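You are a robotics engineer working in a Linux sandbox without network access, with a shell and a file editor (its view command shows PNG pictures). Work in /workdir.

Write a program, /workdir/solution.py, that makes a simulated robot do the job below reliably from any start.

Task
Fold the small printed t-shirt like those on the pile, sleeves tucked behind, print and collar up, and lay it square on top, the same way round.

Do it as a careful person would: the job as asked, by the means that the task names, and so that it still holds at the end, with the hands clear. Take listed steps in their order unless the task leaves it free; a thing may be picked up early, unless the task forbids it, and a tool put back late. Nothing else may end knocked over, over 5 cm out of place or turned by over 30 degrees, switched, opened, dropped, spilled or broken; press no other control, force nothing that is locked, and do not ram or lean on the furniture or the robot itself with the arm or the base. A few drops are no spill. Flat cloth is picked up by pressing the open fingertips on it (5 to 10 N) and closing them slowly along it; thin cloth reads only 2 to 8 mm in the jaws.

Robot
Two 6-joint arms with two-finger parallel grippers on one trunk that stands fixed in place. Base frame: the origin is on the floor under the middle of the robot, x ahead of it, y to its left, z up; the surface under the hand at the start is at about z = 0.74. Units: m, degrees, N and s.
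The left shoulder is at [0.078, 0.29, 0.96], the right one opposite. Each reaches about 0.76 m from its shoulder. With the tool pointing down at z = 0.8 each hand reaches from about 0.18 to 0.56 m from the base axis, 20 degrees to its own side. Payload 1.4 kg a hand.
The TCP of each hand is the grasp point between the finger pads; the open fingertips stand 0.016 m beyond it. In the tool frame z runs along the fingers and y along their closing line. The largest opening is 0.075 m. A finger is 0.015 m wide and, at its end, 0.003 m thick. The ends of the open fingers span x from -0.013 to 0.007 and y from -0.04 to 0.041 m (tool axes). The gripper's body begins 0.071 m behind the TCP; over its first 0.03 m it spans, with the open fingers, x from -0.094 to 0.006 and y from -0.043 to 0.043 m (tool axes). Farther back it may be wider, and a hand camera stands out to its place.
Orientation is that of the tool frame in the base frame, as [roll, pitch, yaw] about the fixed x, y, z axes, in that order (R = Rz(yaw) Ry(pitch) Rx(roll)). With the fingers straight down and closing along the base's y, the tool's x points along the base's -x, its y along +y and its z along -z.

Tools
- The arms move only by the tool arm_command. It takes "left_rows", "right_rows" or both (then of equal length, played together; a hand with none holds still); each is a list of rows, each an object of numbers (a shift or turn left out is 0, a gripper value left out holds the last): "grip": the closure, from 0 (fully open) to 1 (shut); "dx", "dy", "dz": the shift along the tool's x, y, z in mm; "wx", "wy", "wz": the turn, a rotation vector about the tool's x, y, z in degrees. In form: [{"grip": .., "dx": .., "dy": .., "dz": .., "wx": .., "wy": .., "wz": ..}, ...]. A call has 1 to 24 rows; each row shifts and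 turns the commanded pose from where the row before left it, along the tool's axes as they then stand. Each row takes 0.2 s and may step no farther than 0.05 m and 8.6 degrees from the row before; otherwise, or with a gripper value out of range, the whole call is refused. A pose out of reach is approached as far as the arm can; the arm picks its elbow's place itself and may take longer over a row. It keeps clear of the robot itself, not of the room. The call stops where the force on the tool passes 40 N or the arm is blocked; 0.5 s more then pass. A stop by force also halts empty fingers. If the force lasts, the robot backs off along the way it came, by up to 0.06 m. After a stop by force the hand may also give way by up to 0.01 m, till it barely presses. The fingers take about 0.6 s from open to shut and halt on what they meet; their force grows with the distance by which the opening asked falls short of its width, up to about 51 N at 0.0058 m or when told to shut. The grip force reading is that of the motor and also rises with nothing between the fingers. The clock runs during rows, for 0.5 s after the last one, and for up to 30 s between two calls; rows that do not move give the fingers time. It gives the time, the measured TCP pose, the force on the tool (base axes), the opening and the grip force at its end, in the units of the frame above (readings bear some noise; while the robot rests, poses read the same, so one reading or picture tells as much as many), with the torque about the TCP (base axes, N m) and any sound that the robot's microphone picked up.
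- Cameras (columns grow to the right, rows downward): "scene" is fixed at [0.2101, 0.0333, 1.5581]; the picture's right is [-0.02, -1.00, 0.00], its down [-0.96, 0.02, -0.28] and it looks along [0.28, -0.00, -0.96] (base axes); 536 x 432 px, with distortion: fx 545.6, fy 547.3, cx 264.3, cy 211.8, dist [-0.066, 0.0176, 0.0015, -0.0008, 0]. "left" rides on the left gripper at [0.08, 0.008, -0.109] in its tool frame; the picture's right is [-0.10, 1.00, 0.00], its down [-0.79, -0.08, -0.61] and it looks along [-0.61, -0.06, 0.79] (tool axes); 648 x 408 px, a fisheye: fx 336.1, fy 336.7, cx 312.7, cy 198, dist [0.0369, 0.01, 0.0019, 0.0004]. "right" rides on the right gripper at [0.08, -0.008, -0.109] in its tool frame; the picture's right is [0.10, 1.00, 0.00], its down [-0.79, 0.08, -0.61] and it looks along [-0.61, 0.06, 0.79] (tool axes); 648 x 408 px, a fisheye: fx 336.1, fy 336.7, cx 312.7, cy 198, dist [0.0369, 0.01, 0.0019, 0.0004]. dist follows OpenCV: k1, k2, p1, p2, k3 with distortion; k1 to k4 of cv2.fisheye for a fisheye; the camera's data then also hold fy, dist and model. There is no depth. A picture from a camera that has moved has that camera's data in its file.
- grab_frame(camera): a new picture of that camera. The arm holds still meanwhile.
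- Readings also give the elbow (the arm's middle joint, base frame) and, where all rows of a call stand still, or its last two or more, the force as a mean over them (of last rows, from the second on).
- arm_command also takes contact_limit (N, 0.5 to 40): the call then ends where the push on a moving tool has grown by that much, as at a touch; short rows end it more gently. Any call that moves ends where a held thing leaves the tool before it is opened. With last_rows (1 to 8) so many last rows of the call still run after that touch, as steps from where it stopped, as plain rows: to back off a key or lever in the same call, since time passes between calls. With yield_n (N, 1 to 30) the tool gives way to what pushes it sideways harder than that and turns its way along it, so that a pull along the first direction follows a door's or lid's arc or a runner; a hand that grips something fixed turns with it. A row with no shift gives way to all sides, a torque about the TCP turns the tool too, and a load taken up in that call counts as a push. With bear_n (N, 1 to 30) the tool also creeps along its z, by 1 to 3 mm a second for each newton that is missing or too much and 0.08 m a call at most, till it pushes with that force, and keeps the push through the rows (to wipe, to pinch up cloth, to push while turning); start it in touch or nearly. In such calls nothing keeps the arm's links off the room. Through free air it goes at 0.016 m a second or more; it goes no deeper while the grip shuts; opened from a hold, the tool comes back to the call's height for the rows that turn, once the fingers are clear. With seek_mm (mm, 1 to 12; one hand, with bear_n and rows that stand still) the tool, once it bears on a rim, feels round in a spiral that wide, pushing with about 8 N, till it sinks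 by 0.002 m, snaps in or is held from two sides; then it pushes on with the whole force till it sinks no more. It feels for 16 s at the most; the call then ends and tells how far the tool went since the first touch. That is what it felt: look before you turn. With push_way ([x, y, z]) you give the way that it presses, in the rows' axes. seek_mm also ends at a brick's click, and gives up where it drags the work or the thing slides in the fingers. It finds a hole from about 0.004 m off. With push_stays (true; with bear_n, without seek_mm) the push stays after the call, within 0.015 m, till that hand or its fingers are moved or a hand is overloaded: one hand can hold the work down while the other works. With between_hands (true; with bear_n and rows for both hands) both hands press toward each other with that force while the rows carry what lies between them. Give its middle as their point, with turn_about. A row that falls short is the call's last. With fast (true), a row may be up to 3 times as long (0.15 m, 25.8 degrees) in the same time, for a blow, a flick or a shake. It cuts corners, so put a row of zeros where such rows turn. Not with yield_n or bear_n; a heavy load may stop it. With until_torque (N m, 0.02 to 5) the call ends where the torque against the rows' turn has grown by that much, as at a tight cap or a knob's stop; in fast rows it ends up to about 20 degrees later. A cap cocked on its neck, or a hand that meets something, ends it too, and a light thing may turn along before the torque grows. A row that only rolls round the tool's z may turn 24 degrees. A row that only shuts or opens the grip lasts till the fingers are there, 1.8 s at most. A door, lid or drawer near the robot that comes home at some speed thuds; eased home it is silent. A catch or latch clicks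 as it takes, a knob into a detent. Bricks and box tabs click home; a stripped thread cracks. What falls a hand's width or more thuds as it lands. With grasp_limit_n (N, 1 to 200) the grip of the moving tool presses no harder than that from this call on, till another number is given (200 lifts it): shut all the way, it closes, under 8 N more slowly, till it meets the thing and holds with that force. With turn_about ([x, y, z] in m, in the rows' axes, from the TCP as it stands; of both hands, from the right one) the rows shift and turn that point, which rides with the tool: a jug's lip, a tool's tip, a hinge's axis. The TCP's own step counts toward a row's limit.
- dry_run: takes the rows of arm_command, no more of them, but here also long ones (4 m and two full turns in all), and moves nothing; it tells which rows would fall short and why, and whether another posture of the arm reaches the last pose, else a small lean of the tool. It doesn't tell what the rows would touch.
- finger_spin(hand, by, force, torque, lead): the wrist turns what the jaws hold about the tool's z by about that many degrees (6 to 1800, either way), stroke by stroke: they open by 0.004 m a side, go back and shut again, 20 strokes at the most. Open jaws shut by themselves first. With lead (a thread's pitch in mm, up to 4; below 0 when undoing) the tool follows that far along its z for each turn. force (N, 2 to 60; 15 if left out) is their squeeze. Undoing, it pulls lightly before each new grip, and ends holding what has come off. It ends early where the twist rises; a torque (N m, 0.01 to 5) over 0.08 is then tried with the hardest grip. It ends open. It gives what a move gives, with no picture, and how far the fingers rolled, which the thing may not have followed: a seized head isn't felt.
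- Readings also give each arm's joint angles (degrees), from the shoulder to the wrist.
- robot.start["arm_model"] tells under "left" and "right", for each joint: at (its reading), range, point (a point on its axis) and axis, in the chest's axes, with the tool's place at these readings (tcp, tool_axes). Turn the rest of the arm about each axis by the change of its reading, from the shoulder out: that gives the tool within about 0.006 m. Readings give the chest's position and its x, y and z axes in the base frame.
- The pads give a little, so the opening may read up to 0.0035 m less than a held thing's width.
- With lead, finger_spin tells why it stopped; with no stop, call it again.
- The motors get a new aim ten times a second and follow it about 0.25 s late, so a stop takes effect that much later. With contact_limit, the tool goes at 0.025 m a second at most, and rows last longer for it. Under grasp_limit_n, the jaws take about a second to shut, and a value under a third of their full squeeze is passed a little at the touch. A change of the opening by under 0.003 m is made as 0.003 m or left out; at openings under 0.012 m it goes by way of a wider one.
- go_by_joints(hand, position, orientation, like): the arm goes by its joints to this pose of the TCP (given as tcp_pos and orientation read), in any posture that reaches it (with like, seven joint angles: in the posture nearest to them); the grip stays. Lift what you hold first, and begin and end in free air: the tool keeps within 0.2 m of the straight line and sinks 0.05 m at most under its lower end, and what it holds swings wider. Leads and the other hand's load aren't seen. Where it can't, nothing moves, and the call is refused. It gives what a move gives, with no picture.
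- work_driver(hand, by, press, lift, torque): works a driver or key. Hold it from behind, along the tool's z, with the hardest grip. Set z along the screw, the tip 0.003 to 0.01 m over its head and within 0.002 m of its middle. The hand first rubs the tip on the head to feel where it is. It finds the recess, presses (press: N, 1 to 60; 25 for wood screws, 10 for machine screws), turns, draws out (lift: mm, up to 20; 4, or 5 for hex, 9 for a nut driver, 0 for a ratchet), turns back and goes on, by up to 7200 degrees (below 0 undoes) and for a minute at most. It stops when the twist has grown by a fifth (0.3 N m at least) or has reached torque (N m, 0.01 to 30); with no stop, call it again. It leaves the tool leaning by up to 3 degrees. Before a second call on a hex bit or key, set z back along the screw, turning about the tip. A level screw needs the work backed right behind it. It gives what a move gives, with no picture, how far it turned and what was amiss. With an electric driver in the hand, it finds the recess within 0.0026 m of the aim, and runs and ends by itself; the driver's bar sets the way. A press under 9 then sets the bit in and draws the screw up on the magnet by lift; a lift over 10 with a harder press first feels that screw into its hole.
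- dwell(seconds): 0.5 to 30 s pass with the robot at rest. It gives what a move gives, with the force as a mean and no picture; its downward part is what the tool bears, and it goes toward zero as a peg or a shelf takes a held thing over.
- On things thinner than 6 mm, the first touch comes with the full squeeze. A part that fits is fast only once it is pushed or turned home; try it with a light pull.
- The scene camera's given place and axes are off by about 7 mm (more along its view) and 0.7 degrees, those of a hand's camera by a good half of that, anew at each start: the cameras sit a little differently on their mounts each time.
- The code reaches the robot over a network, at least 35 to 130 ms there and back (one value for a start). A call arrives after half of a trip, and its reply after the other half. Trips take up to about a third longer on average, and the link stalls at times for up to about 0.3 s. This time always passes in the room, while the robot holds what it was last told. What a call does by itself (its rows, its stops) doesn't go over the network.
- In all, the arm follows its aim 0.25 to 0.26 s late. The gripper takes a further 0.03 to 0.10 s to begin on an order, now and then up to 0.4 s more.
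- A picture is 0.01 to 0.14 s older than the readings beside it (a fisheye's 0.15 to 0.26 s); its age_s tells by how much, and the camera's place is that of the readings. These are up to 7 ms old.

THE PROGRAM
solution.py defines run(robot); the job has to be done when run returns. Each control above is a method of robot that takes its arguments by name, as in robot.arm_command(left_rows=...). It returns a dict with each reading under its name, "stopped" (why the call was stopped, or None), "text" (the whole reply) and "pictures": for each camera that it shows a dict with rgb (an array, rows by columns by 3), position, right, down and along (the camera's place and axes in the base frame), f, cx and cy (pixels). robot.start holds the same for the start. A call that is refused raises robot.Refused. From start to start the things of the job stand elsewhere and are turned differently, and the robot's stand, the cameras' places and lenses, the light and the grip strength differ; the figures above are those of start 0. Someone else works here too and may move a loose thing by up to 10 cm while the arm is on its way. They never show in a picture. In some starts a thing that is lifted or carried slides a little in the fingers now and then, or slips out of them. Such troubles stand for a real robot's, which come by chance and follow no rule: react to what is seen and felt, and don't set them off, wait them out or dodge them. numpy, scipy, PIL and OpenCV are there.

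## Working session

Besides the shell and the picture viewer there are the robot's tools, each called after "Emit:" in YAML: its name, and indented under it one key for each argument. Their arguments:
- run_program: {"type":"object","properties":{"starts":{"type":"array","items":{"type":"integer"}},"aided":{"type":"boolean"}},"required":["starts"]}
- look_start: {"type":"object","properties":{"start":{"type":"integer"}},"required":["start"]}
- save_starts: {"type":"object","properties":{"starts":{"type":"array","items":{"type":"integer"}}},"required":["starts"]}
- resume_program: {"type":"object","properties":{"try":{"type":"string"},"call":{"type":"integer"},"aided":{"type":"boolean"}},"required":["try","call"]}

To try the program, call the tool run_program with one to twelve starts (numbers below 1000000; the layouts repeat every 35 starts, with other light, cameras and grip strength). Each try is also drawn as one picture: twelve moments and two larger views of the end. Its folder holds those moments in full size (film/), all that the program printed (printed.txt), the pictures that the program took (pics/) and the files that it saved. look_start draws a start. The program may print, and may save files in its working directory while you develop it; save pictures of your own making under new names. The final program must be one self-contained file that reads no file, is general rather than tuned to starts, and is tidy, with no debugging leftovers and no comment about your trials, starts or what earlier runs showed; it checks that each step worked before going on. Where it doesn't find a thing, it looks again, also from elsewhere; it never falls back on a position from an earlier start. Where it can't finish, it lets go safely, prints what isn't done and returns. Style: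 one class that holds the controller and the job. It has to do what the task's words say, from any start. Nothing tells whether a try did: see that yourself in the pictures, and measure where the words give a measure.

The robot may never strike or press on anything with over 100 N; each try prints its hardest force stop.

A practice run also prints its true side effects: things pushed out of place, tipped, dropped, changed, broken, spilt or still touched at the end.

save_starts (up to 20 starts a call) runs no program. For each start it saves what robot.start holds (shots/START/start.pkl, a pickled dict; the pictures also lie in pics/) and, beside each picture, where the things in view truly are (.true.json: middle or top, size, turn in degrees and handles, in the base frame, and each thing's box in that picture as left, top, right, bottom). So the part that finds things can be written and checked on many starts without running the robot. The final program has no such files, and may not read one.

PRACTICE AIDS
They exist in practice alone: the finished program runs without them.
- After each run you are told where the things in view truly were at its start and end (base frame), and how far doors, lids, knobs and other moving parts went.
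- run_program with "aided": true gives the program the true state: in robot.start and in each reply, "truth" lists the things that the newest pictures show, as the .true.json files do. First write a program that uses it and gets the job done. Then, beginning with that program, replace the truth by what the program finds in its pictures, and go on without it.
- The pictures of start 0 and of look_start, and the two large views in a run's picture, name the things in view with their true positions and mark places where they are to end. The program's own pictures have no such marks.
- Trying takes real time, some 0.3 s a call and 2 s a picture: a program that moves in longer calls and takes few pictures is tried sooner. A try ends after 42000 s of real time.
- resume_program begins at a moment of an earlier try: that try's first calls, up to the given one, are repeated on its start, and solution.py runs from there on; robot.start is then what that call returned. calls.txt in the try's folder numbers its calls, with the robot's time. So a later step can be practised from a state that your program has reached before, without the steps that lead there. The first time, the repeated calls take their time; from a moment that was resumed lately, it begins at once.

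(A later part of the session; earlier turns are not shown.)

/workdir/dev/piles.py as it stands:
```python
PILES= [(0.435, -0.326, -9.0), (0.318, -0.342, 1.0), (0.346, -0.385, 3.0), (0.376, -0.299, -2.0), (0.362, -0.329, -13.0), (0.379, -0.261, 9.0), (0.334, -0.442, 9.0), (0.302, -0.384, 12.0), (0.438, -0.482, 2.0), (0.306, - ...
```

```bash
cd /workdir && cat src/c_eyes.py; cat src/z_run.py
```

```text
    # ---- The cameras ----

    def look(self, camera):
        picture = dict(self.robot.grab_frame(camera=camera)['pictures'][camera], name=camera)
        picture.update({key: np.array(picture[key], float) for key in ('position', 'right', 'down', 'along')})
        picture['smooth'] = cv2.GaussianBlur(picture['rgb'].astype('f4'), (0, 0), 0.9)
        if camera in SIDE:
            picture.update(joints=self.joints(camera), play=PLAY * self.slack[camera])
        return picture

    def look_at(self, hand, target, yaw, tilt, distance):
        """A picture of the target from that hand, as near this yaw and tilt as it gets, with its camera so far off."""
        axes, back = tool(yaw, tilt), distance * SIGHT + LENS - TIP
        for _ in range(4):
            axes = spin(0.5 * self.forced_turn(hand, target - axes @ back, axes)) @ axes
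        pose = {hand: (target - axes @ back, axes), 'opening': OPEN}
        self.move(pose, dict(pose, rows=2))
        return self.look(hand)

    def corrected(self, picture, errors=None):
        """The picture with its camera's place and axes put right by the estimated errors."""
        errors = self.errors if errors is None else errors
        if picture['name'] in SIDE:
            hand, mount = picture['name'], errors[ERRORS[picture['name']]][9:]
            read_tip, read_axes, _ = self.chain(hand, picture['joints'])
            tip, axes, _ = self.true_chain(hand, picture['joints'] - picture['play'] + errors[JITTER], errors)
            position = tip + axes @ (read_axes.T @ (picture['position'] - read_tip) + mount[:3])
            turn = axes @ spin(mount[3:]) @ read_axes.T
        else:
            position, turn = picture['position'] + errors[SCENE][:3], spin(errors[SCENE][3:])
        return dict(picture, position=position, **{axis: turn @ picture[axis] for axis in ('right', 'down', 'along')})

    def expect(self, frame, height, spread):
        """Makes a new thing the one that is looked at, with the spread of its x, y, heading and height."""
        self.errors[THING] = np.r_[frame, height]
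        self.doubt[THING], self.doubt[:, THING] = 0, 0
        self.doubt[THING, THING] = np.diag(spread) ** 2

    def align(self, picture, half, thick=False):
        """Refines the thing's frame and the errors by its outline in the picture; tells whether that fitted.

        Of a thick thing only the edges count whose sides face away from the camera.
        """
        def laid(errors):
            frame, height = errors[THING][:3], errors[THING][3]
            return np.c_[place(frame, *outline.T), np.full(len(outline), height)]

        def offsets(errors):
            return ((project(self.corrected(picture, errors), laid(errors)) * across).sum(1) - edges)[found]

        outline, normals = edge_points(half)
        doubt = self.doubt.copy()
        doubt[JITTER], doubt[:, JITTER] = 0, 0
        doubt[JITTER, JITTER] = np.eye(6) * np.radians(0.25) ** 2
        prior, before = np.linalg.inv(doubt), self.errors.copy()
        before[JITTER] = 0
        errors = before.copy()
        own = np.r_[THING, JITTER, ERRORS[picture['name']]] if picture['name'] in SIDE else np.r_[THING, SCENE]
        for reach in (45, 35, 25, 15, 8, 5, 4):
            view, points = self.corrected(picture, errors), laid(errors)
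            outward = np.c_[place(np.r_[0, 0, errors[THING][2]], *normals.T), np.zeros(len(points))]
            found, across, edges = find_edges(view, points, outward, reach)
            shown = np.isfinite(sample(view, project(view, points)[None])[0, :, 0])
            if thick:
                shown &= ((points - view['position']) * outward).sum(1) > 0.05
            found &= shown
            if found.sum() < 20:
                return False
            scale, slopes = max(0.8, reach / 6), np.zeros((found.sum(), len(errors)))
            misses = offsets(errors)
            for k in own:
                slopes[:, k] = (offsets(errors + 1e-5 * np.eye(len(errors))[k]) - misses) / 1e-5
            for _ in range(3):
                weights = 1 / (1 + (misses / scale) ** 2) / (3 * scale) ** 2
                information = prior + slopes.T @ (slopes * weights[:, None])
                errors -= np.linalg.solve(information, slopes.T @ (weights * misses) + prior @ (errors - before))
                misses = offsets(errors)
        if (np.abs(misses) < 2).sum() < 0.6 * shown.sum():
            return False
        errors[JITTER] = 0
        self.errors, self.doubt = errors, np.linalg.inv(information)
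        return True

    def flat_fit(self, picture):
        """How well the flat shirt's outline fits round one of the picture's prints, and in which frame."""
        outline, normals = edge_points(FLAT_HALF)
        view, best = self.corrected(picture), (0.0, None)
        for mark, level in find_prints(top_view(view, TABLE)):
            for turn in range(-30, 31, 2):
                frame = shifted(mark + [0, 0, turn], -PRINT_U)
                rims = np.array([place(frame, *(outline + out * normals).T) for out in (-0.018, 0.018)])
                light = sample(view, project(view, np.dstack([rims, np.full(rims.shape[:2], TABLE)]))).max(-1)
                score = np.mean((light[0] < 1.5 * level) & (light[1] > 1.5 * level))
                best = max(best, (score, frame), key=lambda pair: pair[0])
        return best

    def even_view(self, picture, height, point):
        """The picture as seen from above, with the table round that point brought to an even grey."""
        view = top_view(self.corrected(picture), height)
        around = view[(np.linalg.norm(GRID - point, axis=-1) < 0.3) & np.isfinite(view[..., 0])]
        return view * GREY / np.percentile(around, 85, axis=0) if len(around) else view

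    def cloth_near(self, frame):
        """The points (x, y) that the shirt covers which lies about in this frame, and how far up (u) it shows.

        What the scene camera doesn't show of its lower half, a hand looks at.
        """
        u, v = np.moveaxis(local(frame, GRID), -1, 0)
        core = (np.abs(u - 0.2) < 0.2) & (np.abs(v) < 0.1)
        allowed = (GRID[..., 0] > TABLE_EDGE) & (beyond_edges(self.pile, GRID) > 0.015)
        view = self.even_view(self.look('scene'), TABLE + 0.006, place(frame, 0.22))
        view[self.blind] = np.nan
        rim = np.searchsorted(GRID[:, 0, 0], TABLE_EDGE + 0.02)
        for _ in range(5):
            cloth = dark_cloth(view, core, allowed)
            # What is dark along the table's edge is cloth only where it goes on over the table.
            cloth[:rim] &= cloth[rim]
            hidden = ndimage.binary_dilation(cloth, iterations=2) & np.isnan(view[..., 0]) & allowed
            missing = GRID[hidden & (u < 0.23) if cloth.any() else core]
            if len(missing) < 20:
                return GRID[cloth], u[hidden & (u > 0.23) & (np.abs(v) < 0.11)].min(initial=NECK_U)
            target = missing[np.linalg.norm(missing - missing[-1], axis=1) < 0.2].mean(0)
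            hand = hand_for(target)
            bearing = heading_of(target - self.arms[hand]['points'][0, :2])
            picture = self.look_at(hand, np.r_[target + 0.05 * way(bearing), TABLE], bearing, 0, 0.34)
            view = filled(view, self.even_view(picture, TABLE + 0.006, place(frame, 0.22)))
            self.move(self.aside(hand))
        raise Trouble("the shirt doesn't show where it was laid")

    def along_edges(self, frame, middle):
        """The shirt's frame by its hem and the line that `middle` makes of its right and left edges (v).

        Also gives its points (x, y) and its widths.
        """
        points, length = self.cloth_near(frame)
        for _ in range(2):
            u, v = local(frame, points).T
            columns = [u[np.abs(v - across) < 0.005] for across in np.arange(-0.05, 0.051, 0.01)]
            hem = np.median([column.min() for column in columns if len(column)] or [u.min()])
            stations = np.arange(hem + 0.05, min(length - 0.01, hem + 0.39), 0.02)
            rows = [v[np.abs(u - station) < 0.01] for station in stations]
            if len(rows) < 4 or not all(map(len, rows)):
                raise Trouble('the shirt is bunched up')
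            slope, offset = np.polyfit(stations - hem, [middle(row.min(), row.max()) for row in rows], 1)
            frame, length = shifted(frame, hem, offset, heading_of([1, slope])), length - hem
        return frame, points, np.array([np.ptp(row) for row in rows])


def run(robot):
    ShirtFolder(robot).run()
```

```bash
cd /workdir && cat -n src/d_job.py | sed -n 1,230p
```

```text
     1	
     2	    # ---- Finding things ----
     3	
     4	    def aside(self, *hands):
     5	        """The point of a path at which these hands, or both, are open and out of the scene camera's view."""
     6	        poses = {hand: ([0.3, 0.42 * SIDE[hand], 1.0], tool(10 * SIDE[hand])) for hand in hands or SIDE}
     7	        return dict(poses, opening=OPEN)
     8	
     9	    def survey(self):
    10	        """Pictures of the table, first from above and then from the hands at one place after another."""
    11	        yield self.look('scene')
    12	        for hand in ('right', 'left'):
    13	            for x, y in ((0.38, 0.38), (0.46, 0.25), (0.4, 0.53), (0.46, 0.05)):
    14	                yield self.look_at(hand, np.array([x, y * SIDE[hand], TABLE]), 30 * SIDE[hand], -5, 0.37)
    15	            self.move(self.aside(hand))
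    16	
    17	    def find_shirt(self):
    18	        """The frame of the flat shirt."""
    19	        for picture in self.survey():
    20	            score, frame = self.flat_fit(picture)
    21	            if score > 0.6:
    22	                self.expect(frame, TABLE, [0.03, 0.03, 5, 0.001])
    23	                if self.align(picture, FLAT_HALF):
    24	                    if picture['name'] in SIDE:
    25	                        self.move(self.aside())
    26	                    return self.errors[THING][:3].copy()
    27	        raise Trouble('no flat shirt was found')
    28	
    29	    def calibrate(self, shirt):
    30	        """Measures the errors of arms and cameras against the flat shirt's outline. Gives its frame anew."""
    31	        for hand, side in SIDE.items():
    32	            fitted = 0
    33	            for u, v, yaw, tilt, distance in ((0.2, 0.04, -20, -10, 0.36), (0.3, 0, 30, 22, 0.34),
    34	                                              (0.36, 0, -10, 32, 0.34), (0.2, 0.02, -55, 8, 0.32),
    35	                                              (0.25, -0.04, -90, 30, 0.33), (0.2, 0.08, -95, -15, 0.34),
    36	                                              (0.12, 0.08, -30, -22, 0.3)):
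    37	                target = np.r_[place(shirt, u, v * side), TABLE]
    38	                fitted += self.align(self.look_at(hand, target, yaw * side, tilt, distance), FLAT_HALF)
    39	            self.move(self.aside(hand))
    40	            if fitted < 3:
    41	                raise Trouble(f"the {hand} hand's camera doesn't make out the shirt")
    42	        return self.errors[THING][:3].copy()
    43	
    44	    def find_blind_cells(self, shirt):
    45	        """Notes what is dark in the scene camera's view besides the flat shirt, so that it isn't taken for cloth."""
    46	        light = self.even_view(self.look('scene'), TABLE + 0.006, place(shirt, 0.22)).max(-1)
    47	        corners = (place(shirt, *whole(FLAT_HALF).T) - GRID[0, 0]) / CELL
    48	        flat = cv2.fillPoly(np.zeros(light.shape, 'u1'), [np.int32(corners[:, ::-1].round())], 1)
    49	        bare = ~ndimage.binary_dilation(flat, iterations=5) & (GRID[..., 0] > TABLE_EDGE + 0.013)
    50	        self.blind = ndimage.binary_dilation(bare & (light < GREY / 2), iterations=2)
    51	
    52	    def views_of(self, pile, top):
    53	        """Pictures from over the pile, by the hand on its side."""
    54	        hand = hand_for(pile)
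    55	        for yaw, v in ((70, 0.01), (20, 0), (-60, -0.01)):
    56	            yield self.look_at(hand, np.r_[place(pile, 0, v * SIDE[hand]), top], yaw * SIDE[hand], -20, 0.28)
    57	        self.move(self.aside())
    58	
    59	    def measure_pile(self, pile, top):
    60	        """Measures the frame and height of the pile's top shirt, which is about there. Tells whether it showed."""
    61	        fitted = 0
    62	        for picture in self.views_of(pile, top):
    63	            found = nearest_print(top_view(self.corrected(picture), top), pile)
    64	            if found and not fitted:
    65	                self.expect(found[0], top - FOLDED_THICKNESS / 2, [0.02, 0.02, 10, 0.015])
    66	            if found or fitted:
    67	                fitted += self.align(picture, FOLDED_HALF, thick=True)
    68	        if fitted:
    69	            self.pile, self.top = self.errors[THING][:3].copy(), self.errors[THING][3] + FOLDED_THICKNESS / 2
    70	        return fitted > 0
    71	
    72	    def find_pile(self, shirt):
    73	        """Measures the pile where it last was, or else looks for a print other than that of the shirt."""
    74	        if self.pile is not None and self.measure_pile(self.pile, self.top):
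    75	            return
    76	        top = TABLE + 3 * FOLDED_THICKNESS
    77	        for picture in self.survey():
    78	            for mark, _ in find_prints(top_view(self.corrected(picture), top)):
    79	                apart = np.linalg.norm(mark[:2] - place(shirt, PRINT_U)) > 0.15
    80	                if apart and self.measure_pile(np.r_[mark[:2], 0], top):
    81	                    return
    82	        raise Trouble('no pile was found')
    83	
    84	    def fold_line(self, side, u):
    85	        """The v at which that side is folded under, so far up the shirt."""
    86	        return side * (FOLD_LINES[0 if side * self.pile[1] > 0 else 1] - TAPER * (u - CHEST_U))
    87	
    88	    def find_tucked(self, shirt, side):
    89	        """The frame of the shirt that is tucked under on that side, by that fold and the hem's other corner."""
    90	        line = self.fold_line(side, PRINT_U) - 0.002 * side
    91	        shirt, points, widths = self.along_edges(shirt, lambda right, left: (left if side > 0 else right) - line)
    92	        if abs(np.median(widths[:8]) - HALF_WIDTH - abs(line)) > 0.05:
    93	            raise Trouble("the shirt's first side isn't tucked under")
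    94	        outward = local(shirt, points) @ [-1, -side]
    95	        corner = points[outward > outward.max() - 0.006].mean(0) + place(np.r_[0, 0, shirt[2]], -0.002, -0.002 * side)
    96	        heading = heading_of(place(shirt, PRINT_U) - corner) - side * heading_of([PRINT_U, HALF_WIDTH])
    97	        if abs(heading - shirt[2]) > 12:
    98	            raise Trouble("the shirt's open side doesn't lie flat")
    99	        return shifted(np.r_[place(shirt, PRINT_U), heading], -PRINT_U)
   100	
   101	    def find_strip(self, shirt):
   102	        """The frame of the strip that the shirt is with both sides tucked under."""
   103	        shirt, _, widths = self.along_edges(shirt, lambda right, left: (right + left) / 2)
   104	        if abs(np.median(widths) - sum(FOLD_LINES)) > 0.045:
   105	            raise Trouble("the shirt's second side isn't tucked under")
   106	        return shirt
   107	
   108	    def look_at_top(self):
   109	        """The frame of the print on top of the pile, and the points (x, y) of the cloth round it."""
   110	        height = self.top + FOLDED_THICKNESS
   111	        views = [self.even_view(picture, height, self.pile[:2]) for picture in self.views_of(self.pile, height)]
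   112	        found = nearest_print(functools.reduce(filled, views), self.pile)
   113	        if not found:
   114	            raise Trouble('no print shows on top of the pile')
   115	        core = beyond_edges(self.pile, GRID) < -0.01
   116	        return found[0], GRID[dark_cloth(np.fmax.reduce(views), core, GRID[..., 0] > TABLE_EDGE + 0.04)]
   117	
   118	    # ---- Handling cloth ----
   119	
   120	    def reaching(self, hand, point, heading):
   121	        """Tool axes for pressing on that point with the jaws across the heading, tilted as far as the reach needs."""
   122	        tilt = np.interp(self.distance(hand, point), [0.44, 0.57, 0.65], [0, 30, 40])
   123	        bearing = heading_of(point - self.arms[hand]['points'][0, :2])
   124	        leeway = max(0, tilt - 20)
   125	        return tool(heading + np.clip(bearing - heading, -leeway, leeway), tilt)
   126	
   127	    def above(self, spots, height, **more):
   128	        """The point of a path that is so high over these spots {hand: (place on the table, tool axes)}."""
   129	        return dict({hand: (np.r_[point, TABLE + height], axes) for hand, (point, axes) in spots.items()}, **more)
   130	
   131	    def raised(self, height, **more):
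   132	        return dict({hand: (tip + height * UP, axes) for hand, (tip, axes) in self.goal.items()}, **more)
   133	
   134	    def press_on(self, spots, opening, force):
   135	        """Sets the open fingertips down on these spots."""
   136	        self.move(self.above(spots, 0.06, opening=opening), self.above(spots, 0.02, step=0.02))
   137	        with contextlib.suppress(Blocked):
   138	            self.move(self.above(spots, 0, step=0.01))
   139	        # The soft joints press by how far the command lies beyond the touch, which may have come early.
   140	        for press in (force, 0.7 * force):
   141	            touch = {hand: (np.r_[point, max(TABLE, self.true_chain(hand, self.joints(hand))[0][2] - 0.002)], axes)
   142	                     for hand, (point, axes) in spots.items()}
   143	            with contextlib.suppress(Blocked):
   144	                return self.move(dict(touch, press=press, rows=2))
   145	        raise Trouble("the fingertips don't get down on the cloth")
   146	
   147	    def holds(self, hand):
   148	        return 0.001 < self.reading[hand + '_opening'] < 0.015
   149	
   150	    def pinch(self, spots):
   151	        """Pinches up the cloth on these spots, trying again where the jaws stay empty."""
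   152	        self.spots.update(spots)
   153	        for force in (7, 9, 10):
   154	            self.press_on(spots, PINCH_OPENING, force)
   155	            self.set_jaws(spots, 0, grasp_limit_n=45)
   156	            spots = {hand: spot for hand, spot in spots.items() if not self.holds(hand)}
   157	            if not spots:
   158	                return
   159	            self.set_jaws(spots, 0.02)
   160	        raise Trouble('the jaws found no cloth')
   161	
   162	    def carry(self, *path):
   163	        self.move(*path)
   164	        if not all(map(self.holds, SIDE)):
   165	            raise Trouble('the cloth slipped from the jaws')
   166	
   167	    def release(self):
   168	        self.spots = {}
   169	        self.set_jaws(SIDE, 0.022)
   170	        self.move(self.raised(0.08), self.aside())
   171	
   172	    def put_back(self):
   173	        """Lays what the hands still hold down where they pinched it, and clears them."""
   174	        if self.spots:
   175	            height = max(self.goal[hand][0][2] for hand in self.spots) - TABLE
   176	            with contextlib.suppress(Trouble):
   177	                self.move(self.above(self.spots, height, step=0.03), self.above(self.spots, 0.02, step=0.02))
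   178	        for _ in range(2):
   179	            with contextlib.suppress(Trouble):
   180	                return self.release()
   181	
   182	    def pull_closer(self, shirt, by):
   183	        """Slides the flat shirt by its hem toward the robot."""
   184	        def spots(u, v):
   185	            return {hand: (place(shirt, u, v * side), tool(shirt[2], -15)) for hand, side in SIDE.items()}
   186	
   187	        end = spots(0.03 - by, 0.1)
   188	        self.move(self.above(spots(0.03, 0.12), 0.14))
   189	        self.press_on(spots(0.03, 0.1), OPEN, 4)
   190	        self.move(self.above(end, 0, press=4, step=0.01), self.above(end, 0, rows=2))
   191	        self.move(self.raised(0.1, step=0.03), self.aside())
   192	
   193	    def tuck(self, shirt, end, side, lift, beyond):
   194	        """Lifts the shirt by that side's fold line and lays it in the end frame with the side underneath.
   195	
   196	        The far hand takes the shoulder, the other one the hem.
   197	        """
   198	        def on_line(frame, u, out=0.0):
   199	            return place(frame, u, self.fold_line(side, u) + side * out)
   200	
   201	        def hanging(frame, out, height, roll, step):
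   202	            point = {'step': step}
   203	            for hand, u in along.items():
   204	                tip = on_line(frame, u + (0.004 if hand == far else -0.004), out)
   205	                lean = -side * inward * roll
   206	                if hand == near:
   207	                    crowding = inward * (tip[1] - 0.003 * frame[2])
   208	                    lean = max(lean, np.interp(crowding, [-0.14, -0.04, 0.07], [-35, 0, 38]))
   209	                turned = spin(UP * np.radians(frame[2] - shirt[2])) @ spots[hand][1]
   210	                point[hand] = (np.r_[tip, TABLE + height], leaned(turned, frame[2] + 90 * inward, lean))
   211	            return point
   212	
   213	        far, near, inward = self.far, OTHER[self.far], SIDE[self.far]
   214	        along = {near: max(HEM_U, HEM_X - 0.015 - on_line(shirt, 0)[0]), far: SHOULDER_U}
   215	        while self.distance(far, on_line(shirt, along[far])) > PINCH_REACH + 0.01:
   216	            along[far] -= 0.005
   217	            if along[far] < PRINT_U:
   218	                raise Trouble("the shirt's shoulder is out of reach")
   219	        hem, shoulder = (on_line(shirt, u) for u in along.values())
   220	        spots = {near: (hem, tool(shirt[2], np.interp(hem[0], [0.22, 0.29], [-22, 0]))),
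   221	                 far: (shoulder, self.reaching(far, shoulder, shirt[2]))}
   222	        over = {hand: (np.r_[point + 0.07 * SIDE[hand] * way(shirt[2] + 90), 0.88], axes)
   223	                for hand, (point, axes) in spots.items()}
   224	        lean = np.interp(hem[1] * inward, [-0.05, 0.08], [0, 38])
   225	        if lean > 8:
   226	            # The near hand pinches first and leans out of the other arm's way.
   227	            self.move({near: over[near]})
   228	            self.pinch({near: spots[near]})
   229	            self.move({near: (np.r_[hem, TABLE + 0.01], leaned(spots[near][1], shirt[2] + 90 * inward, lean)),
   230	                       far: over[far]})
```

```bash
cd /workdir && cat -n src/d_job.py | sed -n 230,440p
```

```text
   230	                       far: over[far]})
   231	            self.pinch({far: spots[far]})
   232	        else:
   233	            self.move(over)
   234	            self.pinch(spots)
   235	        back = lift - 0.03
   236	        high = hanging(end, -back, lift, 20, 0.035)
   237	        self.carry(hanging(shirt, -0.025, 0.06, 6, 0.03),
   238	                   hanging((shirt + end) / 2, -0.6 * back, 0.9 * lift, 14, 0.035), high, high)
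   239	        self.carry(hanging(end, 0.01 - back, lift - 0.025, 20, 0.02), hanging(end, -0.045, 0.075, 20, 0.022),
   240	                   hanging(end, beyond - 0.012, 0.03, 20, 0.02), hanging(end, beyond, 0.018, 20, 0.02))
   241	        self.release()
   242	
   243	    def pinch_fold(self, strip):
   244	        """Pinches all layers of the strip at both ends of its last fold. Gives how far from the middle.
   245	
   246	        Where one hand misses the tucked side, both pinch anew, so that they gather the same length of cloth.
   247	        """
   248	        spread = dict.fromkeys(SIDE, FOLD_PINCH)
   249	        self.move(self.above({hand: self.fold_spot(hand, strip, FOLD_U, FOLD_PINCH + 0.04) for hand in SIDE}, 0.15))
   250	        for next_out in (0.007, -0.005, None):
   251	            self.pinch({hand: self.fold_spot(hand, strip, FOLD_U, spread[hand]) for hand in SIDE})
   252	            thin = [hand for hand in SIDE if self.reading[hand + '_opening'] < ALL_LAYERS]
   253	            if not thin or next_out is None:
   254	                return spread
   255	            spread.update(dict.fromkeys(thin, FOLD_PINCH + next_out))
   256	            self.set_jaws(SIDE, PINCH_OPENING)
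   257	
   258	    def fold_spot(self, hand, frame, u, out, roll=0.0):
   259	        """The place so far out on that hand's side of the frame, and tool axes that point inward and close along u."""
   260	        tilt = FOLD_TILTS[hand != hand_for(self.pile)] + roll
   261	        return place(frame, u, out * SIDE[hand]), tool(frame[2] - 90 * SIDE[hand], tilt)
   262	
   263	    def lay_on(self, strip):
   264	        """Lifts the strip by its middle, so that it hangs in two halves, and lays it on the pile."""
   265	        def held(frame, u, height, step, rolls, **more):
   266	            point = dict(more, step=step)
   267	            for hand in SIDE:
   268	                spot = self.fold_spot(hand, frame, u + lead[hand], spread[hand] + 0.003, rolls[hand])
   269	                point.update(self.above({hand: spot}, height + (droop if hand == near else -droop)))
   270	            return point
   271	
   272	        spread, lead = self.pinch_fold(strip), dict.fromkeys(SIDE, 0.0)
   273	        near, level, edge = hand_for(self.pile), self.top - TABLE, FOLDED_LENGTH / 2
   274	        rolls, hanging = {hand: FOLD_ROLLS[hand != near] for hand in SIDE}, level + UPPER_LENGTH
   275	        droop = DROOP * (self.far != near)
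   276	        # Too much roll buckles the collar: what the long reach adds to it, the hand next to the pile takes off.
   277	        landing = held(self.pile, edge + 0.01, hanging, 0, rolls)
   278	        added = sum(-SIDE[hand] * self.forced_turn(hand, *landing[hand])[:2] for hand in SIDE) @ way(self.pile[2])
   279	        eased = dict(rolls, **{near: rolls[near] - EASING * max(0, np.degrees(added) - SPARE_ROLL)})
   280	        lift = (held(strip, FOLD_U + 0.01, 0.12, 0.03, dict.fromkeys(SIDE, 0)),
   281	                held(strip, FOLD_U + 0.02, hanging + 0.04, 0.04, eased))
   282	        # A wrist that can't turn all the way with the shirt draws its corner back, and so is led ahead.
   283	        laid = held(self.pile, -edge, level + 0.025, 0, rolls)
   284	        lead = {hand: 0.016 * side * self.forced_turn(hand, *laid[hand])[2] for hand, side in SIDE.items()}
   285	        self.carry(*lift, held(self.pile, edge + 0.01, hanging + 0.04, 0.035, eased),
   286	                   held(self.pile, edge + 0.01, hanging + 0.035, 0.035, eased, rows=2))
   287	        self.carry(held(self.pile, edge + 0.01, hanging, 0.02, eased),
   288	                   held(self.pile, 0.04 - edge, level + 0.035, 0.025, rolls),
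   289	                   held(self.pile, 0.02 - edge, level + 0.025, 0.02, rolls))
   290	        self.release()
   291	
   292	    def press_top(self, spots, opening, force, stroke=(0, 0)):
   293	        """Presses the open fingertips on the shirt at each spot (u, v) of the pile, and draws them along the stroke."""
   294	        def at(spot, height, **more):
   295	            tip = np.r_[place(self.pile, *spot), self.top + TOP_LEVEL + height]
   296	            return dict({hand_for(self.pile): (tip, tool(self.pile[2]))}, **more)
   297	
   298	        self.move(at((0, 0), 0.1, opening=opening))
   299	        for spot in spots:
   300	            end = np.add(spot, stroke)
   301	            try:
   302	                self.move(at(spot, 0.05), at(spot, 0.006, step=0.025), at(spot, 0, press=force, rows=2),
   303	                          at(end, 0, press=force, step=0.006, rows=0), at(end, 0.006, rows=2),
   304	                          at(end, 0.055, step=0.03))
   305	            except Blocked:
   306	                self.move(self.raised(0.055, step=0.03))
   307	        self.move(at((0, 0), 0.1))
   308	
   309	    def slide_pile(self, forward, by):
   310	        """Pushes the pile from its side, by so much toward its left and, as far as friction allows, forward."""
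   311	        def at(v, z, **more):
   312	            u = slant * (v - toward * FOLDED_WIDTH / 3) - 0.015
   313	            return dict({hand: (np.r_[place(self.pile, u, v - toward * FOLDED_WIDTH / 2), z], axes)}, **more)
   314	
   315	        hand, toward, slant = hand_for(self.pile), np.sign(by), np.clip(forward / by, -SLANT, SLANT)
   316	        tilt, gap = (-12, 0.04) if toward == SIDE[hand] else (0, 0.02)
   317	        axes, low, high = tool(self.pile[2] - 90 * toward, tilt), TABLE + 0.009, self.top + 0.13
   318	        self.move(at(-toward * gap, high, opening=OPEN), at(-toward * gap, self.top + 0.04, step=0.03),
   319	                  at(-toward * gap, low, step=0.015))
   320	        self.move(at(by, low, step=0.008), at(by, low), at(by - toward * 0.012, low, step=0.01),
   321	                  at(by - toward * 0.02, high, step=0.03))
   322	        self.pile = shifted(self.pile, slant * by, by)
   323	
   324	    def slide_needed(self):
   325	        """The shift (u, v) that brings the pile's far edge within reach of both hands."""
   326	        hand = OTHER[hand_for(self.pile)]
   327	        forward = PILE_X - self.pile[0] if self.pile[0] > PILE_X + 0.02 else 0.0
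   328	        for by in np.arange(-forward / SLANT, 0.25, 0.005):
   329	            farthest = place(self.pile, forward + FOLDED_LENGTH / 2 + 0.01, (FOLD_PINCH + by) * SIDE[hand])
   330	            if self.distance(hand, farthest) < CARRY_REACH:
   331	                return (forward, by * SIDE[hand]) if by > 0.012 else (0.0, 0.0)
   332	        raise Trouble('the pile is out of reach')
   333	
   334	    # ---- The job ----
   335	
   336	    def find_things(self):
   337	        self.move(self.aside())
   338	        shirt = self.calibrate(self.find_shirt())
   339	        self.find_blind_cells(shirt)
   340	        self.find_pile(shirt)
   341	
   342	    def tuck_first_side(self):
   343	        shirt = self.find_shirt()
   344	        self.far = 'right' if place(shirt, 0.05)[1] > -0.012 else 'left'
   345	        side = SIDE[self.far]
   346	        line = self.fold_line(side, SHOULDER_U)
   347	        for _ in range(3):
   348	            excess = self.distance(self.far, place(shirt, SHOULDER_U, line)) - PINCH_REACH
   349	            room = shirt[0] - HEM_X + 0.01
   350	            if excess < 0.005 or room < 0.02:
   351	                break
   352	            self.pull_closer(shirt, min(1.15 * excess + 0.01, room))
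   353	            shirt = self.find_shirt()
   354	        # The shirt is laid down turned toward the far hand's arm, which can then reach its other shoulder.
   355	        end = np.array([HEM_X, side * max(-0.035, side * shirt[1] + 0.02), 20 * side])
   356	        if side * self.pile[1] > 0:
   357	            for pile, room in ((self.pile, 0.06), (shifted(self.pile, *self.slide_needed()), 0.04)):
   358	                gap = (side * local(end, place(pile, *whole(FOLDED_HALF).T))[:, 1]).min() - abs(line)
   359	                end[1] -= side * max(0, room - gap)
   360	        self.tuck(shirt, end, side, LIFTS[0], 0.0)
   361	        self.shirt = self.find_tucked(end, side)
   362	
   363	    def tuck_second_side(self):
   364	        shirt = self.find_tucked(self.shirt, SIDE[self.far])
   365	        self.tuck(shirt, shirt, -SIDE[self.far], LIFTS[1], 0.008)
   366	        self.shirt = self.find_strip(shirt)
   367	
   368	    def fold_onto_pile(self):
   369	        """Folds the strip onto the pile, which is first brought within reach if need be."""
   370	        self.find_pile(self.shirt)
   371	        for _ in range(2):
   372	            if any(self.slide_needed()):
   373	                self.home = self.pile if self.home is None else self.home
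   374	                self.slide_pile(*self.slide_needed())
   375	                self.find_pile(self.shirt)
   376	        self.lay_on(self.find_strip(self.shirt))
   377	
   378	    def straighten(self):
   379	        """Strokes the shoulders outward to the pile's edges, which draws the collar taut and toward the middle.
   380	
   381	        The first strokes aim a little beyond, so as to take up all the slack.
   382	        """
   383	        for edge in SHOULDER_EDGES:
   384	            mark, points = self.look_at_top()
   385	            collar, (u, v) = local(self.pile, place(mark, *COLLAR))[1], local(self.pile, points).T
   386	            across = v[np.abs(u - SHOULDER[0]) < 0.022]
   387	            gap, side = max((edge - 0.3 * side * collar - (side * across).max(initial=0), side) for side in (1, -1))
   388	            if gap < EDGE_LEEWAY:
   389	                return
   390	            stroke = (0.005, side * min(STROKE_GAIN * gap, 0.045))
   391	            self.press_top([(SHOULDER[0], collar + side * SHOULDER[1])], 0.02, STROKE_FORCE, stroke)
   392	
   393	    def pat_flat(self):
   394	        self.press_top(itertools.product((-0.08, -0.037, 0.006, 0.05), (-0.045, 0.045)), 0.045, PAT_FORCE)
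   395	
   396	    def check_shirt(self):
   397	        mark, points = self.look_at_top()
   398	        if np.abs(local(self.pile, mark)).max() > 0.03 or abs(local(self.pile, place(mark, *COLLAR))[1]) > 0.035:
   399	            raise Trouble("the shirt doesn't lie square on the pile")
   400	        if (beyond_edges(self.pile, points) > 0.025).sum() > 20:
   401	            raise Trouble("the shirt reaches out over the pile's edge")
   402	
   403	    def slide_pile_home(self):
   404	        """Slides the pile back to where it stood, and follows it by the print on its top."""
   405	        if self.home is None:
   406	            return
   407	        offset = self.look_at_top()[0][:2] - self.pile[:2]
   408	        for _ in range(3):
   409	            forward, by = local(self.pile, self.home)
   410	            self.slide_pile(forward, by + np.copysign(0.006, by))
   411	            self.pile[:2] = self.look_at_top()[0][:2] - offset
   412	            if (np.abs(local(self.pile, self.home)) < [0.04, 0.025]).all():
   413	                return
   414	        raise Trouble("the pile doesn't slide back")
   415	
   416	    def attempt(self, step):
   417	        """Does a step; where that goes wrong, lets go and does it once more. Tells whether it worked."""
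   418	        for _ in range(2):
   419	            try:
   420	                step()
   421	                return True
   422	            except Trouble as trouble:
   423	                print(f"Trouble in '{title(step)}': {trouble}")
   424	                self.put_back()
   425	                # The hands take the second look at the table's near edge.
   426	                self.blind |= GRID[..., 0] < HEM_X + 0.03
   427	        return False
   428	
   429	    def run(self):
   430	        steps = [self.find_things, self.tuck_first_side, self.tuck_second_side, self.fold_onto_pile, self.straighten,
   431	                 self.pat_flat, self.check_shirt]
   432	        undone = list(itertools.dropwhile(self.attempt, steps))
   433	        if not self.attempt(self.slide_pile_home):
   434	            undone.append(self.slide_pile_home)
   435	        print('Not done: ' + ', '.join(map(title, undone)) if undone else 'The shirt lies folded on the pile.')
```

```bash
cd /workdir && ls runs | tail -40; cat dev/seq2.py; cat dev/raw.py; cat dev/fake.py; cat dev/devsub.py
```

```text
040_start580
040_start583
040_start585
040_start590
040_start592
041_start600
041_start601
041_start602
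041_start603
041_start604
041_start605
041_start606
041_start607
041_start608
041_start609
041_start610
041_start611
042_start612
042_start613
042_start614
042_start615
042_start616
042_start617
042_start618
042_start619
042_start620
042_start621
042_start622
042_start623
043_start624
043_start625
043_start626
043_start627
043_start628
043_start629
043_start630
043_start631
043_start632
043_start633
043_start634
# seq2.py run starts: strip (scene) and each triple of views on the pile after the lay-on, for final-build tries
exec(open('/workdir/dev/vw.py').read())
def load(f):
    p=json.load(open(f)); p.update({k:np.array(p[k],float) for k in('position','right','down','along')})
    p['rgb']=cv2.imread(f[:-4]+'png')[...,::-1].copy(); p['smooth']=cv2.GaussianBlur(p['rgb'].astype('f4'),(0,0),0.6); return p
rows=[]
for a in sys.argv[1:]:
    d=glob.glob(f'/workdir/runs/{a}')[0]; fs=sorted(glob.glob(d+'/pics/*.json')); k=max(i for i,f in enumerate(fs) if 'scene' in f)
    row=[show(tv(load(fs[k]),np.zeros(3),0.748,np.arange(0.72,0.18,-0.0016),np.arange(0.15,-0.35,-0.0016)),d[-3:])]
    rest=[f for f in fs[k+1:] if 'right' in f]; rest=rest[len(rest)%3:]
    for f in rest[1::3]: row.append(show(load(f)['rgb'][10:348,170:483],os.path.basename(f)[:3]))
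    rows.append((row+[row[0]*0]*5)[:5])
grid(sum(rows,[]),5)
import sys,glob,cv2,numpy as np
rows=[]
for a in sys.argv[1:]:
    d=glob.glob(f'/workdir/runs/{a}')[0]
    fs=sorted(f for f in glob.glob(d+'/pics/*_right.png'))[-3:]
    ims=[]
    for f in fs:
        im=cv2.imread(f)[20:380,130:520]
        im=(255*(im/255.)**0.5).astype('u1')
        im=cv2.resize(im,None,fx=1.25,fy=1.25,interpolation=cv2.INTER_CUBIC)
        cv2.putText(im,a[-3:],(5,20),0,0.7,(0,160,0),2); ims.append(im)
    rows.append(np.hstack(ims))
cv2.imwrite('/workdir/dev/raw_sheet.png',np.vstack(rows))
# kinematic stand-in for the robot, with rendered pictures: checks rows, clearances and the flow
import sys,pickle,json,os,numpy as np,importlib.util,time,cv2
sys.path.insert(0,'/workdir/dev')
from scipy.spatial.transform import Rotation as Rot
exec(open('/workdir/dev/piles.py').read()); import builtins
import coll; S,B=pickle.load(open('/workdir/dev/coll.pkl','rb'))
class Fake:
    class Refused(Exception): pass
    def __init__(s,i):
        s.start=pickle.load(open(f'/workdir/shots/{i%35}/start.pkl','rb')); T={}
        for c in ('scene','left','right'):
            for t in json.load(open(f'/workdir/shots/{i%35}/pics/000_{c}.true.json'))['things']: T[(t['name'],tuple(t['centre']))]=t
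        s.truth=list(T.values()); s.now=dict(s.start); s.now['text']=''; s.now['stopped']=None
        s.P={h:(np.array(s.now[h+'_tcp_pos']),Rot.from_euler('xyz',s.now[h+'_orientation'],degrees=True).as_matrix()) for h in('left','right')}
    def arm_command(s,left_rows=None,right_rows=None,**k):
        n=0
        for h,rows in(('left',left_rows),('right',right_rows)):
            if not rows: continue
            assert len(rows)<=24; n=len(rows); p,R=s.P[h]
            for r in rows:
                d=np.array([r.get(a,0) for a in('dx','dy','dz')])/1000; w=np.array([r.get(a,0) for a in('wx','wy','wz')])
                assert np.linalg.norm(d)<=0.05 and np.linalg.norm(w)<=8.6,(d,w)
                p=p+R@d; R=R@Rot.from_rotvec(np.radians(w)).as_matrix()
                if 'grip' in r: assert 0<=r['grip']<=1; s.now[h+'_opening']=max(0.005,0.075*(1-r['grip']))
            s.P[h]=(p,R); s.now[h+'_tcp_pos']=p.tolist(); s.now[h+'_orientation']=Rot.from_matrix(R).as_euler('xyz',degrees=True).tolist()
            s.now[h+'_joint angles']=np.insert(np.degrees(s.c.posture[h]),2,0).tolist()
        s.now['time']=round(s.now['time']+0.2*n+0.5,1); return dict(s.now)
    def grab_frame(s,camera): return dict(pictures={camera:s.start['pictures'][camera]})
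def one(i):
    d=f'/tmp/fake/start{i}'; os.system(f'rm -rf {d}; mkdir -p {d}'); os.chdir(d)
    sp=importlib.util.spec_from_file_location('sol','/workdir/solution.py'); m=importlib.util.module_from_spec(sp); sp.loader.exec_module(m)
    f=Fake(i); T=[t for t in f.truth if t['name'].startswith('small')][0]; D=m.Dev
    a=m.heading_of(np.array(T['neck'][:2])-T['centre'][:2]); st=dict(shirt=np.r_[T['centre'][:2]-0.231*m.way(a),a],pile=np.array(PILES[i%35]))
    arms={h:coll.Arm(f.start['arm_model'][h]) for h in m.SIDE}; Q=[]; W=[]; E=[]
    init,aim,send,pull=D.__init__,D.aim,D.send,D.pull_closer
    def init2(s,r): init(s,r); f.c=s
    def aim2(s,h,tip,axes,press):
        r=aim(s,h,tip,axes,press); Q.append([coll.frames(arms[x],s.posture[x],m.SIDE[x]) for x in m.SIDE])
        p,R,_=s.true_chain(h,s.posture[h]); E.append((np.linalg.norm(p-tip),np.degrees(np.linalg.norm(m.unspin(R@axes.T))),h[0])); return r
    def send2(s,rows,**k):
        if Q:
            F=np.array(Q); g=coll.gap(F[:,0],F[:,1],S); b=np.minimum(coll.body(F[:,0],S,B),coll.body(F[:,1],S,B)); z=min((coll.centres(F[:,i],S)[:,16:,2]-S[16:,3]).min() for i in (0,1))-0.74
            C=np.concatenate([coll.centres(F[:,i],S) for i in (0,1)],1); S2=np.r_[S,S]; k2=np.r_[np.arange(24)>15,np.arange(24)>15]; pg=(np.maximum(m.beyond_edges(st['pile'],C),C[...,2]-0.802)-S2[:,3])[:,k2].min()
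            e=max(E); w=[t%v for t,v,bad in(('arm%.0f',g.min()*1000,g.min()<0.012),('pile%.0f',pg*1000,pg<0.008),('body%.0f',b.min()*1000,b.min()<0.006),('z%.0f',z*1000,z<0.008),('short%s%.0f',(e[2],e[0]*1000),e[0]>0.006),('turn%.0f',max(x[1] for x in E),max(x[1] for x in E)>TURN)) if bad]
            if w: W.append('%s@%.0f '%(m.caller(),s.reading['time'])+','.join(w))
        Q.clear(); E.clear(); return send(s,rows,**k)
    def pull2(s,shirt,by): pull(s,shirt,by); st['shirt']=m.shifted(shirt,-by); W.append('pull%.0f'%(by*1000))
    def find_shirt(s): s.errors[m.THING][:3]=st['shirt']; return st['shirt']
    def measure(s,p,top): list(s.views_of(st['pile'],0.802)); s.pile,s.top=st['pile'],0.802; return True
    def find_pile(s,shirt): s.measure_pile(0,0)
    D.__init__,D.aim,D.send,D.pull_closer,D.find_shirt,D.measure_pile,D.find_pile=init2,aim2,send2,pull2,find_shirt,measure,find_pile
    D.align=lambda *a,**k:True; D.find_tucked=lambda s,F,side:F; D.find_strip=lambda s,F:F; D.widths=np.zeros(3); D.look_at_top=lambda s:(list(s.views_of(s.pile,s.top+0.02)),setattr(s,"mark",s.pile),(s.pile,m.place(s.pile,np.array([0.06,0.06]),np.array([0.09,-0.07]))))[2]
    if os.path.exists('/workdir/dev/fake_more.py'): exec(open('/workdir/dev/fake_more.py').read(),dict(globals(),**locals()))
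    t=time.time(); m.run(f); return ' '.join(map(str,(i,'cpu %.0f'%(time.time()-t),'sim',f.now['time'],'; '.join(W))))
TURN=float(os.environ.get('TURN',99))
if __name__=='__main__':
    import multiprocessing as mp
    with mp.Pool(2) as p:
        for l in p.imap(one,list(map(int,sys.argv[1:])) or range(35)): print(l)


import os,sys,time,json,traceback
NO=int(os.getcwd().split('start')[-1].split('_')[0])
def note(*a):
    with open('log.txt','a') as f: print(*[np.round(x,4).tolist() if isinstance(x,(np.ndarray,float)) else x for x in a],file=f)
def caller():
    f=sys._getframe(2); o=[]
    while f and f.f_code.co_name!='run':
        if f.f_code.co_name not in('move','set_jaws','send','look','wrapped','carry'): o.append(f.f_code.co_name)
        f=f.f_back
    return o[0] if o else 'run'
class Dev(ShirtFolder):
    t0=time.time()
    def send(s,rows,**k):
        try: super().send(rows,**k)
        finally: s.record(rows,k,caller())
    def record(s,rows,k,tag):
        R=s.reading
        if 'grasp_limit_n' in k: tag='close'
        o=f"{tag:10s} t={R['time']} r={time.time()-s.t0:.0f} n{len(rows)}"
        for h in SIDE:
            p=s.true_chain(h,s.joints(h))[0]
            o+=" | %.3f %.3f %.3f e(%d %d %d) Fz%.0f o%.1f"%(*p,*np.round((p-s.goal[h][0])*1000),R[h+'_force'][2],1000*R[h+'_opening'])
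        extra=[l for l in R['text'].split('\n') if l and not l.startswith(('left_','right_','time','chest','left joints','right joints','stops so'))]
        if extra: o+='\n      ! '+' | '.join(extra).replace('out of reach, approached as far as the arm can','OOR')[:260]
        note(o)
        with open('rec.jsonl','a') as f: print(json.dumps(dict(tag=tag,t=R['time'],**{h:dict(q=R[h+'_joint angles'],F=R[h+'_force'],g=s.goal[h][0].tolist()) for h in SIDE})),file=f)
    widths=np.zeros(1)
    def along_edges(s,*a):
        r=super().along_edges(*a); s.widths=r[2]; return r
    def look_at_top(s):
        m,p=super().look_at_top(); note('>> inspect',np.r_[local(s.pile,m),m[2]-s.pile[2],beyond_edges(s.pile,p).max(initial=0),local(s.pile,place(m,*COLLAR))[1]]); return m,p
    def topz(s,tag):
        T=[t for t in s.robot.grab_frame(camera='right').get('truth',[]) if t['name'].startswith('small')]
        with open('views.jsonl','a') as f: print(json.dumps(dict(tag='topz',name='right',truth=T)),file=f)
        if T: note('TOP',tag,round(1000*(T[0]['top_z']-0.802)),round(1000*(T[0]['centre'][2]-0.802)))
    def put_back(s):
        note('SAY put_back',traceback.format_exc()[-200:].replace('\n',' ')); super().put_back()
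    npic=0
    def look(s,camera):
        g=s.robot.grab_frame; out={}
        class Tap:
            def grab_frame(_,camera): out.update(g(camera=camera)); return out
        rob,s.robot=s.robot,Tap()
        try: p=super().look(camera)
        finally: s.robot=rob
        c=s.corrected(p); s.npic+=1; tag=caller()
        if tag=='look_at': tag=sys._getframe(2).f_code.co_name
        with open('views.jsonl','a') as f: print(json.dumps(dict(tag=tag,name=camera,sum=int(p['rgb'].sum()),raw={k:np.asarray(v).tolist() for k,v in p.items() if k not in('rgb','smooth')},errors=s.errors.tolist(),truth=[t for t in out.get('truth',[]) if t['name'].startswith(('small','folded'))],**{k:np.asarray(c[k]).tolist() for k in('position','right','down','along','f','fy','cx','cy','dist','model')})),file=f)
        return p
    def align(s,*a,**k):
        r=super().align(*a,**k); note('   align',r,s.errors[THING]); return r
def logged(name):
    f=getattr(Dev,name)
    def wrapped(s,*a,**k):
        r=f(s,*a,**k); note(">>",name,*(r if isinstance(r,tuple) else [s.pile,s.top] if 'pile' in name else [r,np.round(s.widths[::3]*1000)] if 'strip' in name else [r])); return r
    setattr(Dev,name,wrapped)
for n in [n for n in vars(ShirtFolder) if n.startswith(('find_','calibrate','measure_')) and n!='find_things']: logged(n)
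def run(robot):
    globals().update(VARS.get(NO,{})); note(VARS.get(NO,{}))
    try: globals().get('JOB',Dev.run)(Dev(robot))
    except Exception: note(traceback.format_exc()); print(traceback.format_exc()[-300:])
```

```bash
cd /workdir && cat dev/fin2.py; cat dev/rp2.py; tail -15 dev/ends.txt; cat dev/ev2.py
```

```text
# fin.py run: measures the packets of a final-build run from its last three hand pictures
exec(open('/workdir/dev/vw.py').read())
def load(f):
    p=json.load(open(f)); p.update({k:np.array(p[k],float) for k in('position','right','down','along')})
    p['rgb']=cv2.imread(f[:-4]+'png')[...,::-1].copy(); p['smooth']=cv2.GaussianBlur(p['rgb'].astype('f4'),(0,0),0.9); p['name']='scene'; return p
ims=[]
for row in np.loadtxt('/workdir/dev/ends.txt'):
    if str(int(row[0])) not in sys.argv[1].split(','): continue
    n=int(row[1]); d=f'/workdir/runs/{int(row[0]):03d}_start{n}'; F0,F=row[2:5]+[0,0,90],row[5:8]+[0,0,90]
    fs=sorted(f for f in glob.glob(d+'/pics/*_right.json') if '/000_' not in f); P=[load(f) for f in fs]
    us,vs=np.arange(0.165,-0.165,-0.001),np.arange(0.155,-0.155,-0.001); T=[]; ok=[]
    for p in P[-3:]:
        ref=min([q for q in P[7:13] if nearest_print(top_view(q,0.802),F0)],key=lambda q:np.linalg.norm(q['position']-p['position'])+0.2*np.linalg.norm(q['right']-p['right']))
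        s=ShirtFolder(Stub(n)); s.doubt[SCENE,SCENE]=np.diag([0.008]*3+[0.06]*3)**2
        m=nearest_print(top_view(ref,0.802),F0)
        a,b=np.r_[m[0][:2],0.802]-ref['position'],np.r_[F0[:2],0.802]-ref['position']
        s.errors[3:6]=np.cross(a/np.linalg.norm(a),b/np.linalg.norm(b))
        s.expect(F0,0.7915,[0.001,0.001,0.4,0.001]); ok.append(s.align(ref,FOLDED_HALF,thick=True))
        T.append((s.corrected(p)))
    V=[tv(p,F,0.815,us,vs) for p in T]
    Q=[v*GREY/np.nanpercentile(v[np.isfinite(v[...,0])],90,axis=0) for v in V]
    light=np.fmax.reduce(Q).max(-1); core=np.zeros(light.shape,bool); core[100:230,100:210]=1
    lev=np.percentile(light[core&np.isfinite(light)],15); m=ndimage.binary_fill_holes(ndimage.binary_opening(light<0.8*lev+0.19*GREY,iterations=2)|core|(np.nan_to_num(Q[2].max(-1)-Q[2].min(-1))>60)); m&=ndimage.binary_dilation(ndimage.binary_opening(m,np.ones((61,61))),np.ones((31,31)))
    lab,_=ndimage.label(m); m=lab==lab[165,155]; i,j=np.nonzero(m); u,v=1000*us[i],1000*vs[j]
    wid=[np.ptp(v[np.abs(u-k)<3]) for k in(-85,-40,0,40,70)]
    print(n,ok,'u %d..%d v %d..%d'%(u.min(),u.max(),v.min(),v.max()),'size %d x %d'%(np.ptp(u),np.ptp(v)),'widths',np.round(wid),'true middle',(1000*local(F,row[8:11])).round(),'neck',(1000*local(F,row[11:14])).round(),'pile moved %d'%(1000*np.linalg.norm(F[:2]-F0[:2])))
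    t=V[2].copy()
    for o in V[1],V[0]: t=np.where(np.isnan(t),o,t)
    o=show(t,str(n)); cv2.rectangle(o,(155-94,165-114),(155+94,165+114),(0,200,0),1); o[m&~ndimage.binary_erosion(m)]=(255,120,0)
    x,y=(1000*local(F,row[11:14])).astype(int); cv2.circle(o,(int(155-y),int(165-x)),3,(0,0,255),-1); ims.append(o)
grid(ims,4)
exec(open('/workdir/dev/replay.py').read().split("if __name__")[0])
def tap(name):
    f=getattr(ShirtFolder,name)
    def w(s,*a):
        r=f(s,*a); print('  ',name,np.array(a) if name=='slide_pile' else '',r if r is None else np.array(r),s.pile,s.top and round(s.top,3)); return r
    setattr(Re,name,w)
for n in('slide_pile','find_pile','find_strip','find_tucked','find_shirt'): tap(n)
for a in sys.argv[1:]:
    run,n=a.split(':')
    for n,d in tries(run,n):
        print(n); r=Rob(n,d); c=r.c=Re(r)
        try: c.run()
        except Done: pass
42 619 0.301 -0.376 -95  0.301 -0.376 -95  0.288 -0.376 0.814  0.4 -0.401 0.804
42 620 0.362 -0.406 -92  0.366 -0.402 -94  0.353 -0.402 0.815  0.471 -0.392 0.805
42 621 0.294 -0.379 -92  0.294 -0.379 -92  0.283 -0.381 0.816  0.395 -0.39 0.804
42 622 0.366 -0.329 -88  0.366 -0.329 -88  0.359 -0.33 0.816  0.471 -0.326 0.804
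42 623 0.292 -0.339 -85  0.292 -0.339 -85  0.284 -0.337 0.815  0.397 -0.338 0.804
43 624 0.307 -0.353 -103  0.307 -0.353 -103  0.297 -0.355 0.816  0.406 -0.39 0.806
43 625 0.374 -0.389 -79  0.374 -0.389 -79  0.357 -0.388 0.815  0.474 -0.383 0.804
43 626 0.398 -0.325 -91  0.398 -0.325 -91  0.39 -0.328 0.816  0.51 -0.329 0.804
43 627 0.306 -0.345 -87  0.306 -0.345 -87  0.294 -0.341 0.816  0.409 -0.339 0.804
43 628 0.319 -0.464 -94  0.32 -0.47 -98  0.305 -0.467 0.816  0.425 -0.466 0.804
43 629 0.311 -0.337 -84  0.311 -0.337 -84  0.298 -0.333 0.815  0.412 -0.33 0.804
43 630 0.435 -0.326 -99  0.431 -0.327 -100  0.424 -0.331 0.817  0.519 -0.355 0.819
43 632 0.346 -0.385 -87  0.346 -0.385 -87  0.329 -0.387 0.815  0.441 -0.4 0.804
43 633 0.376 -0.299 -92  0.376 -0.299 -92  0.372 -0.298 0.815  0.486 -0.306 0.804
43 634 0.362 -0.329 -103  0.362 -0.329 -103  0.36 -0.329 0.815  0.472 -0.365 0.803
# ev2.py run [starts]: each look at the top with its truth; mosaics of first, all strokes and last
exec(open('/workdir/dev/vw.py').read())
ims=[]; MODE=sys.argv[3] if len(sys.argv)>3 else 'ends'
for n,d in tries(*sys.argv[1:3]):
    V=[v for v in views(d)]; k0=max(i for i,v in enumerate(V) if v['tag']=='cloth_near'); V=[v for v in V[k0+1:] if v['tag']=='views_of']
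    ins=[eval(x) for x in re.findall(r'>> inspect (\[.*?\])',open(d+'/log.txt').read())]; row=[]
    for k in range(0,len(V),3):
        G=V[k:k+3]; T=[t for v in G for t in v['truth']]; t=[x for x in T if x['name'].startswith('small')][-1]; P=[x for x in T if x['name'].startswith('folded') and x['centre'][2]>0.785][-1]
        F=np.r_[P['centre'][:2],P['yaw']+90]; L=lambda p:np.round(1000*local(F,np.array(p))).astype(int).tolist()
        print(n,k//3,'off %4d'%(1000*ins[k//3][4]),'top',round(1000*(t['top_z']-0.802)),'mid',L(t['centre']),'neck',L(t['neck']),round(1000*(t['neck'][2]-0.802)),'corners',sorted(L(t['corners'])),'hem',L(t['own_corners'][:2]),[round(1000*(c[2]-0.802)) for c in t['own_corners'][:2]])
        W=[tv(pix(v),F,0.815,np.arange(0.15,-0.14,-0.001),np.arange(0.13,-0.13,-0.001)) for v in G]; m=W[2]
        for o in W[1],W[0]: m=np.where(np.isnan(m),o,m)
        o=show(m,f'{n} {k//3}'); cv2.rectangle(o,(130-94,150-114),(130+94,150+114),(0,200,0),1); row.append(o)
    ims+=[row[0],row[-1]] if MODE=='ends' else (row+[row[0]*0]*7)[:7]
grid(ims,6 if MODE=='ends' else 7)
```

```bash
cd /workdir && python3 dev/seq2.py 043_start632 043_start626 043_start630 041_start608
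```

```text
(no output)
```

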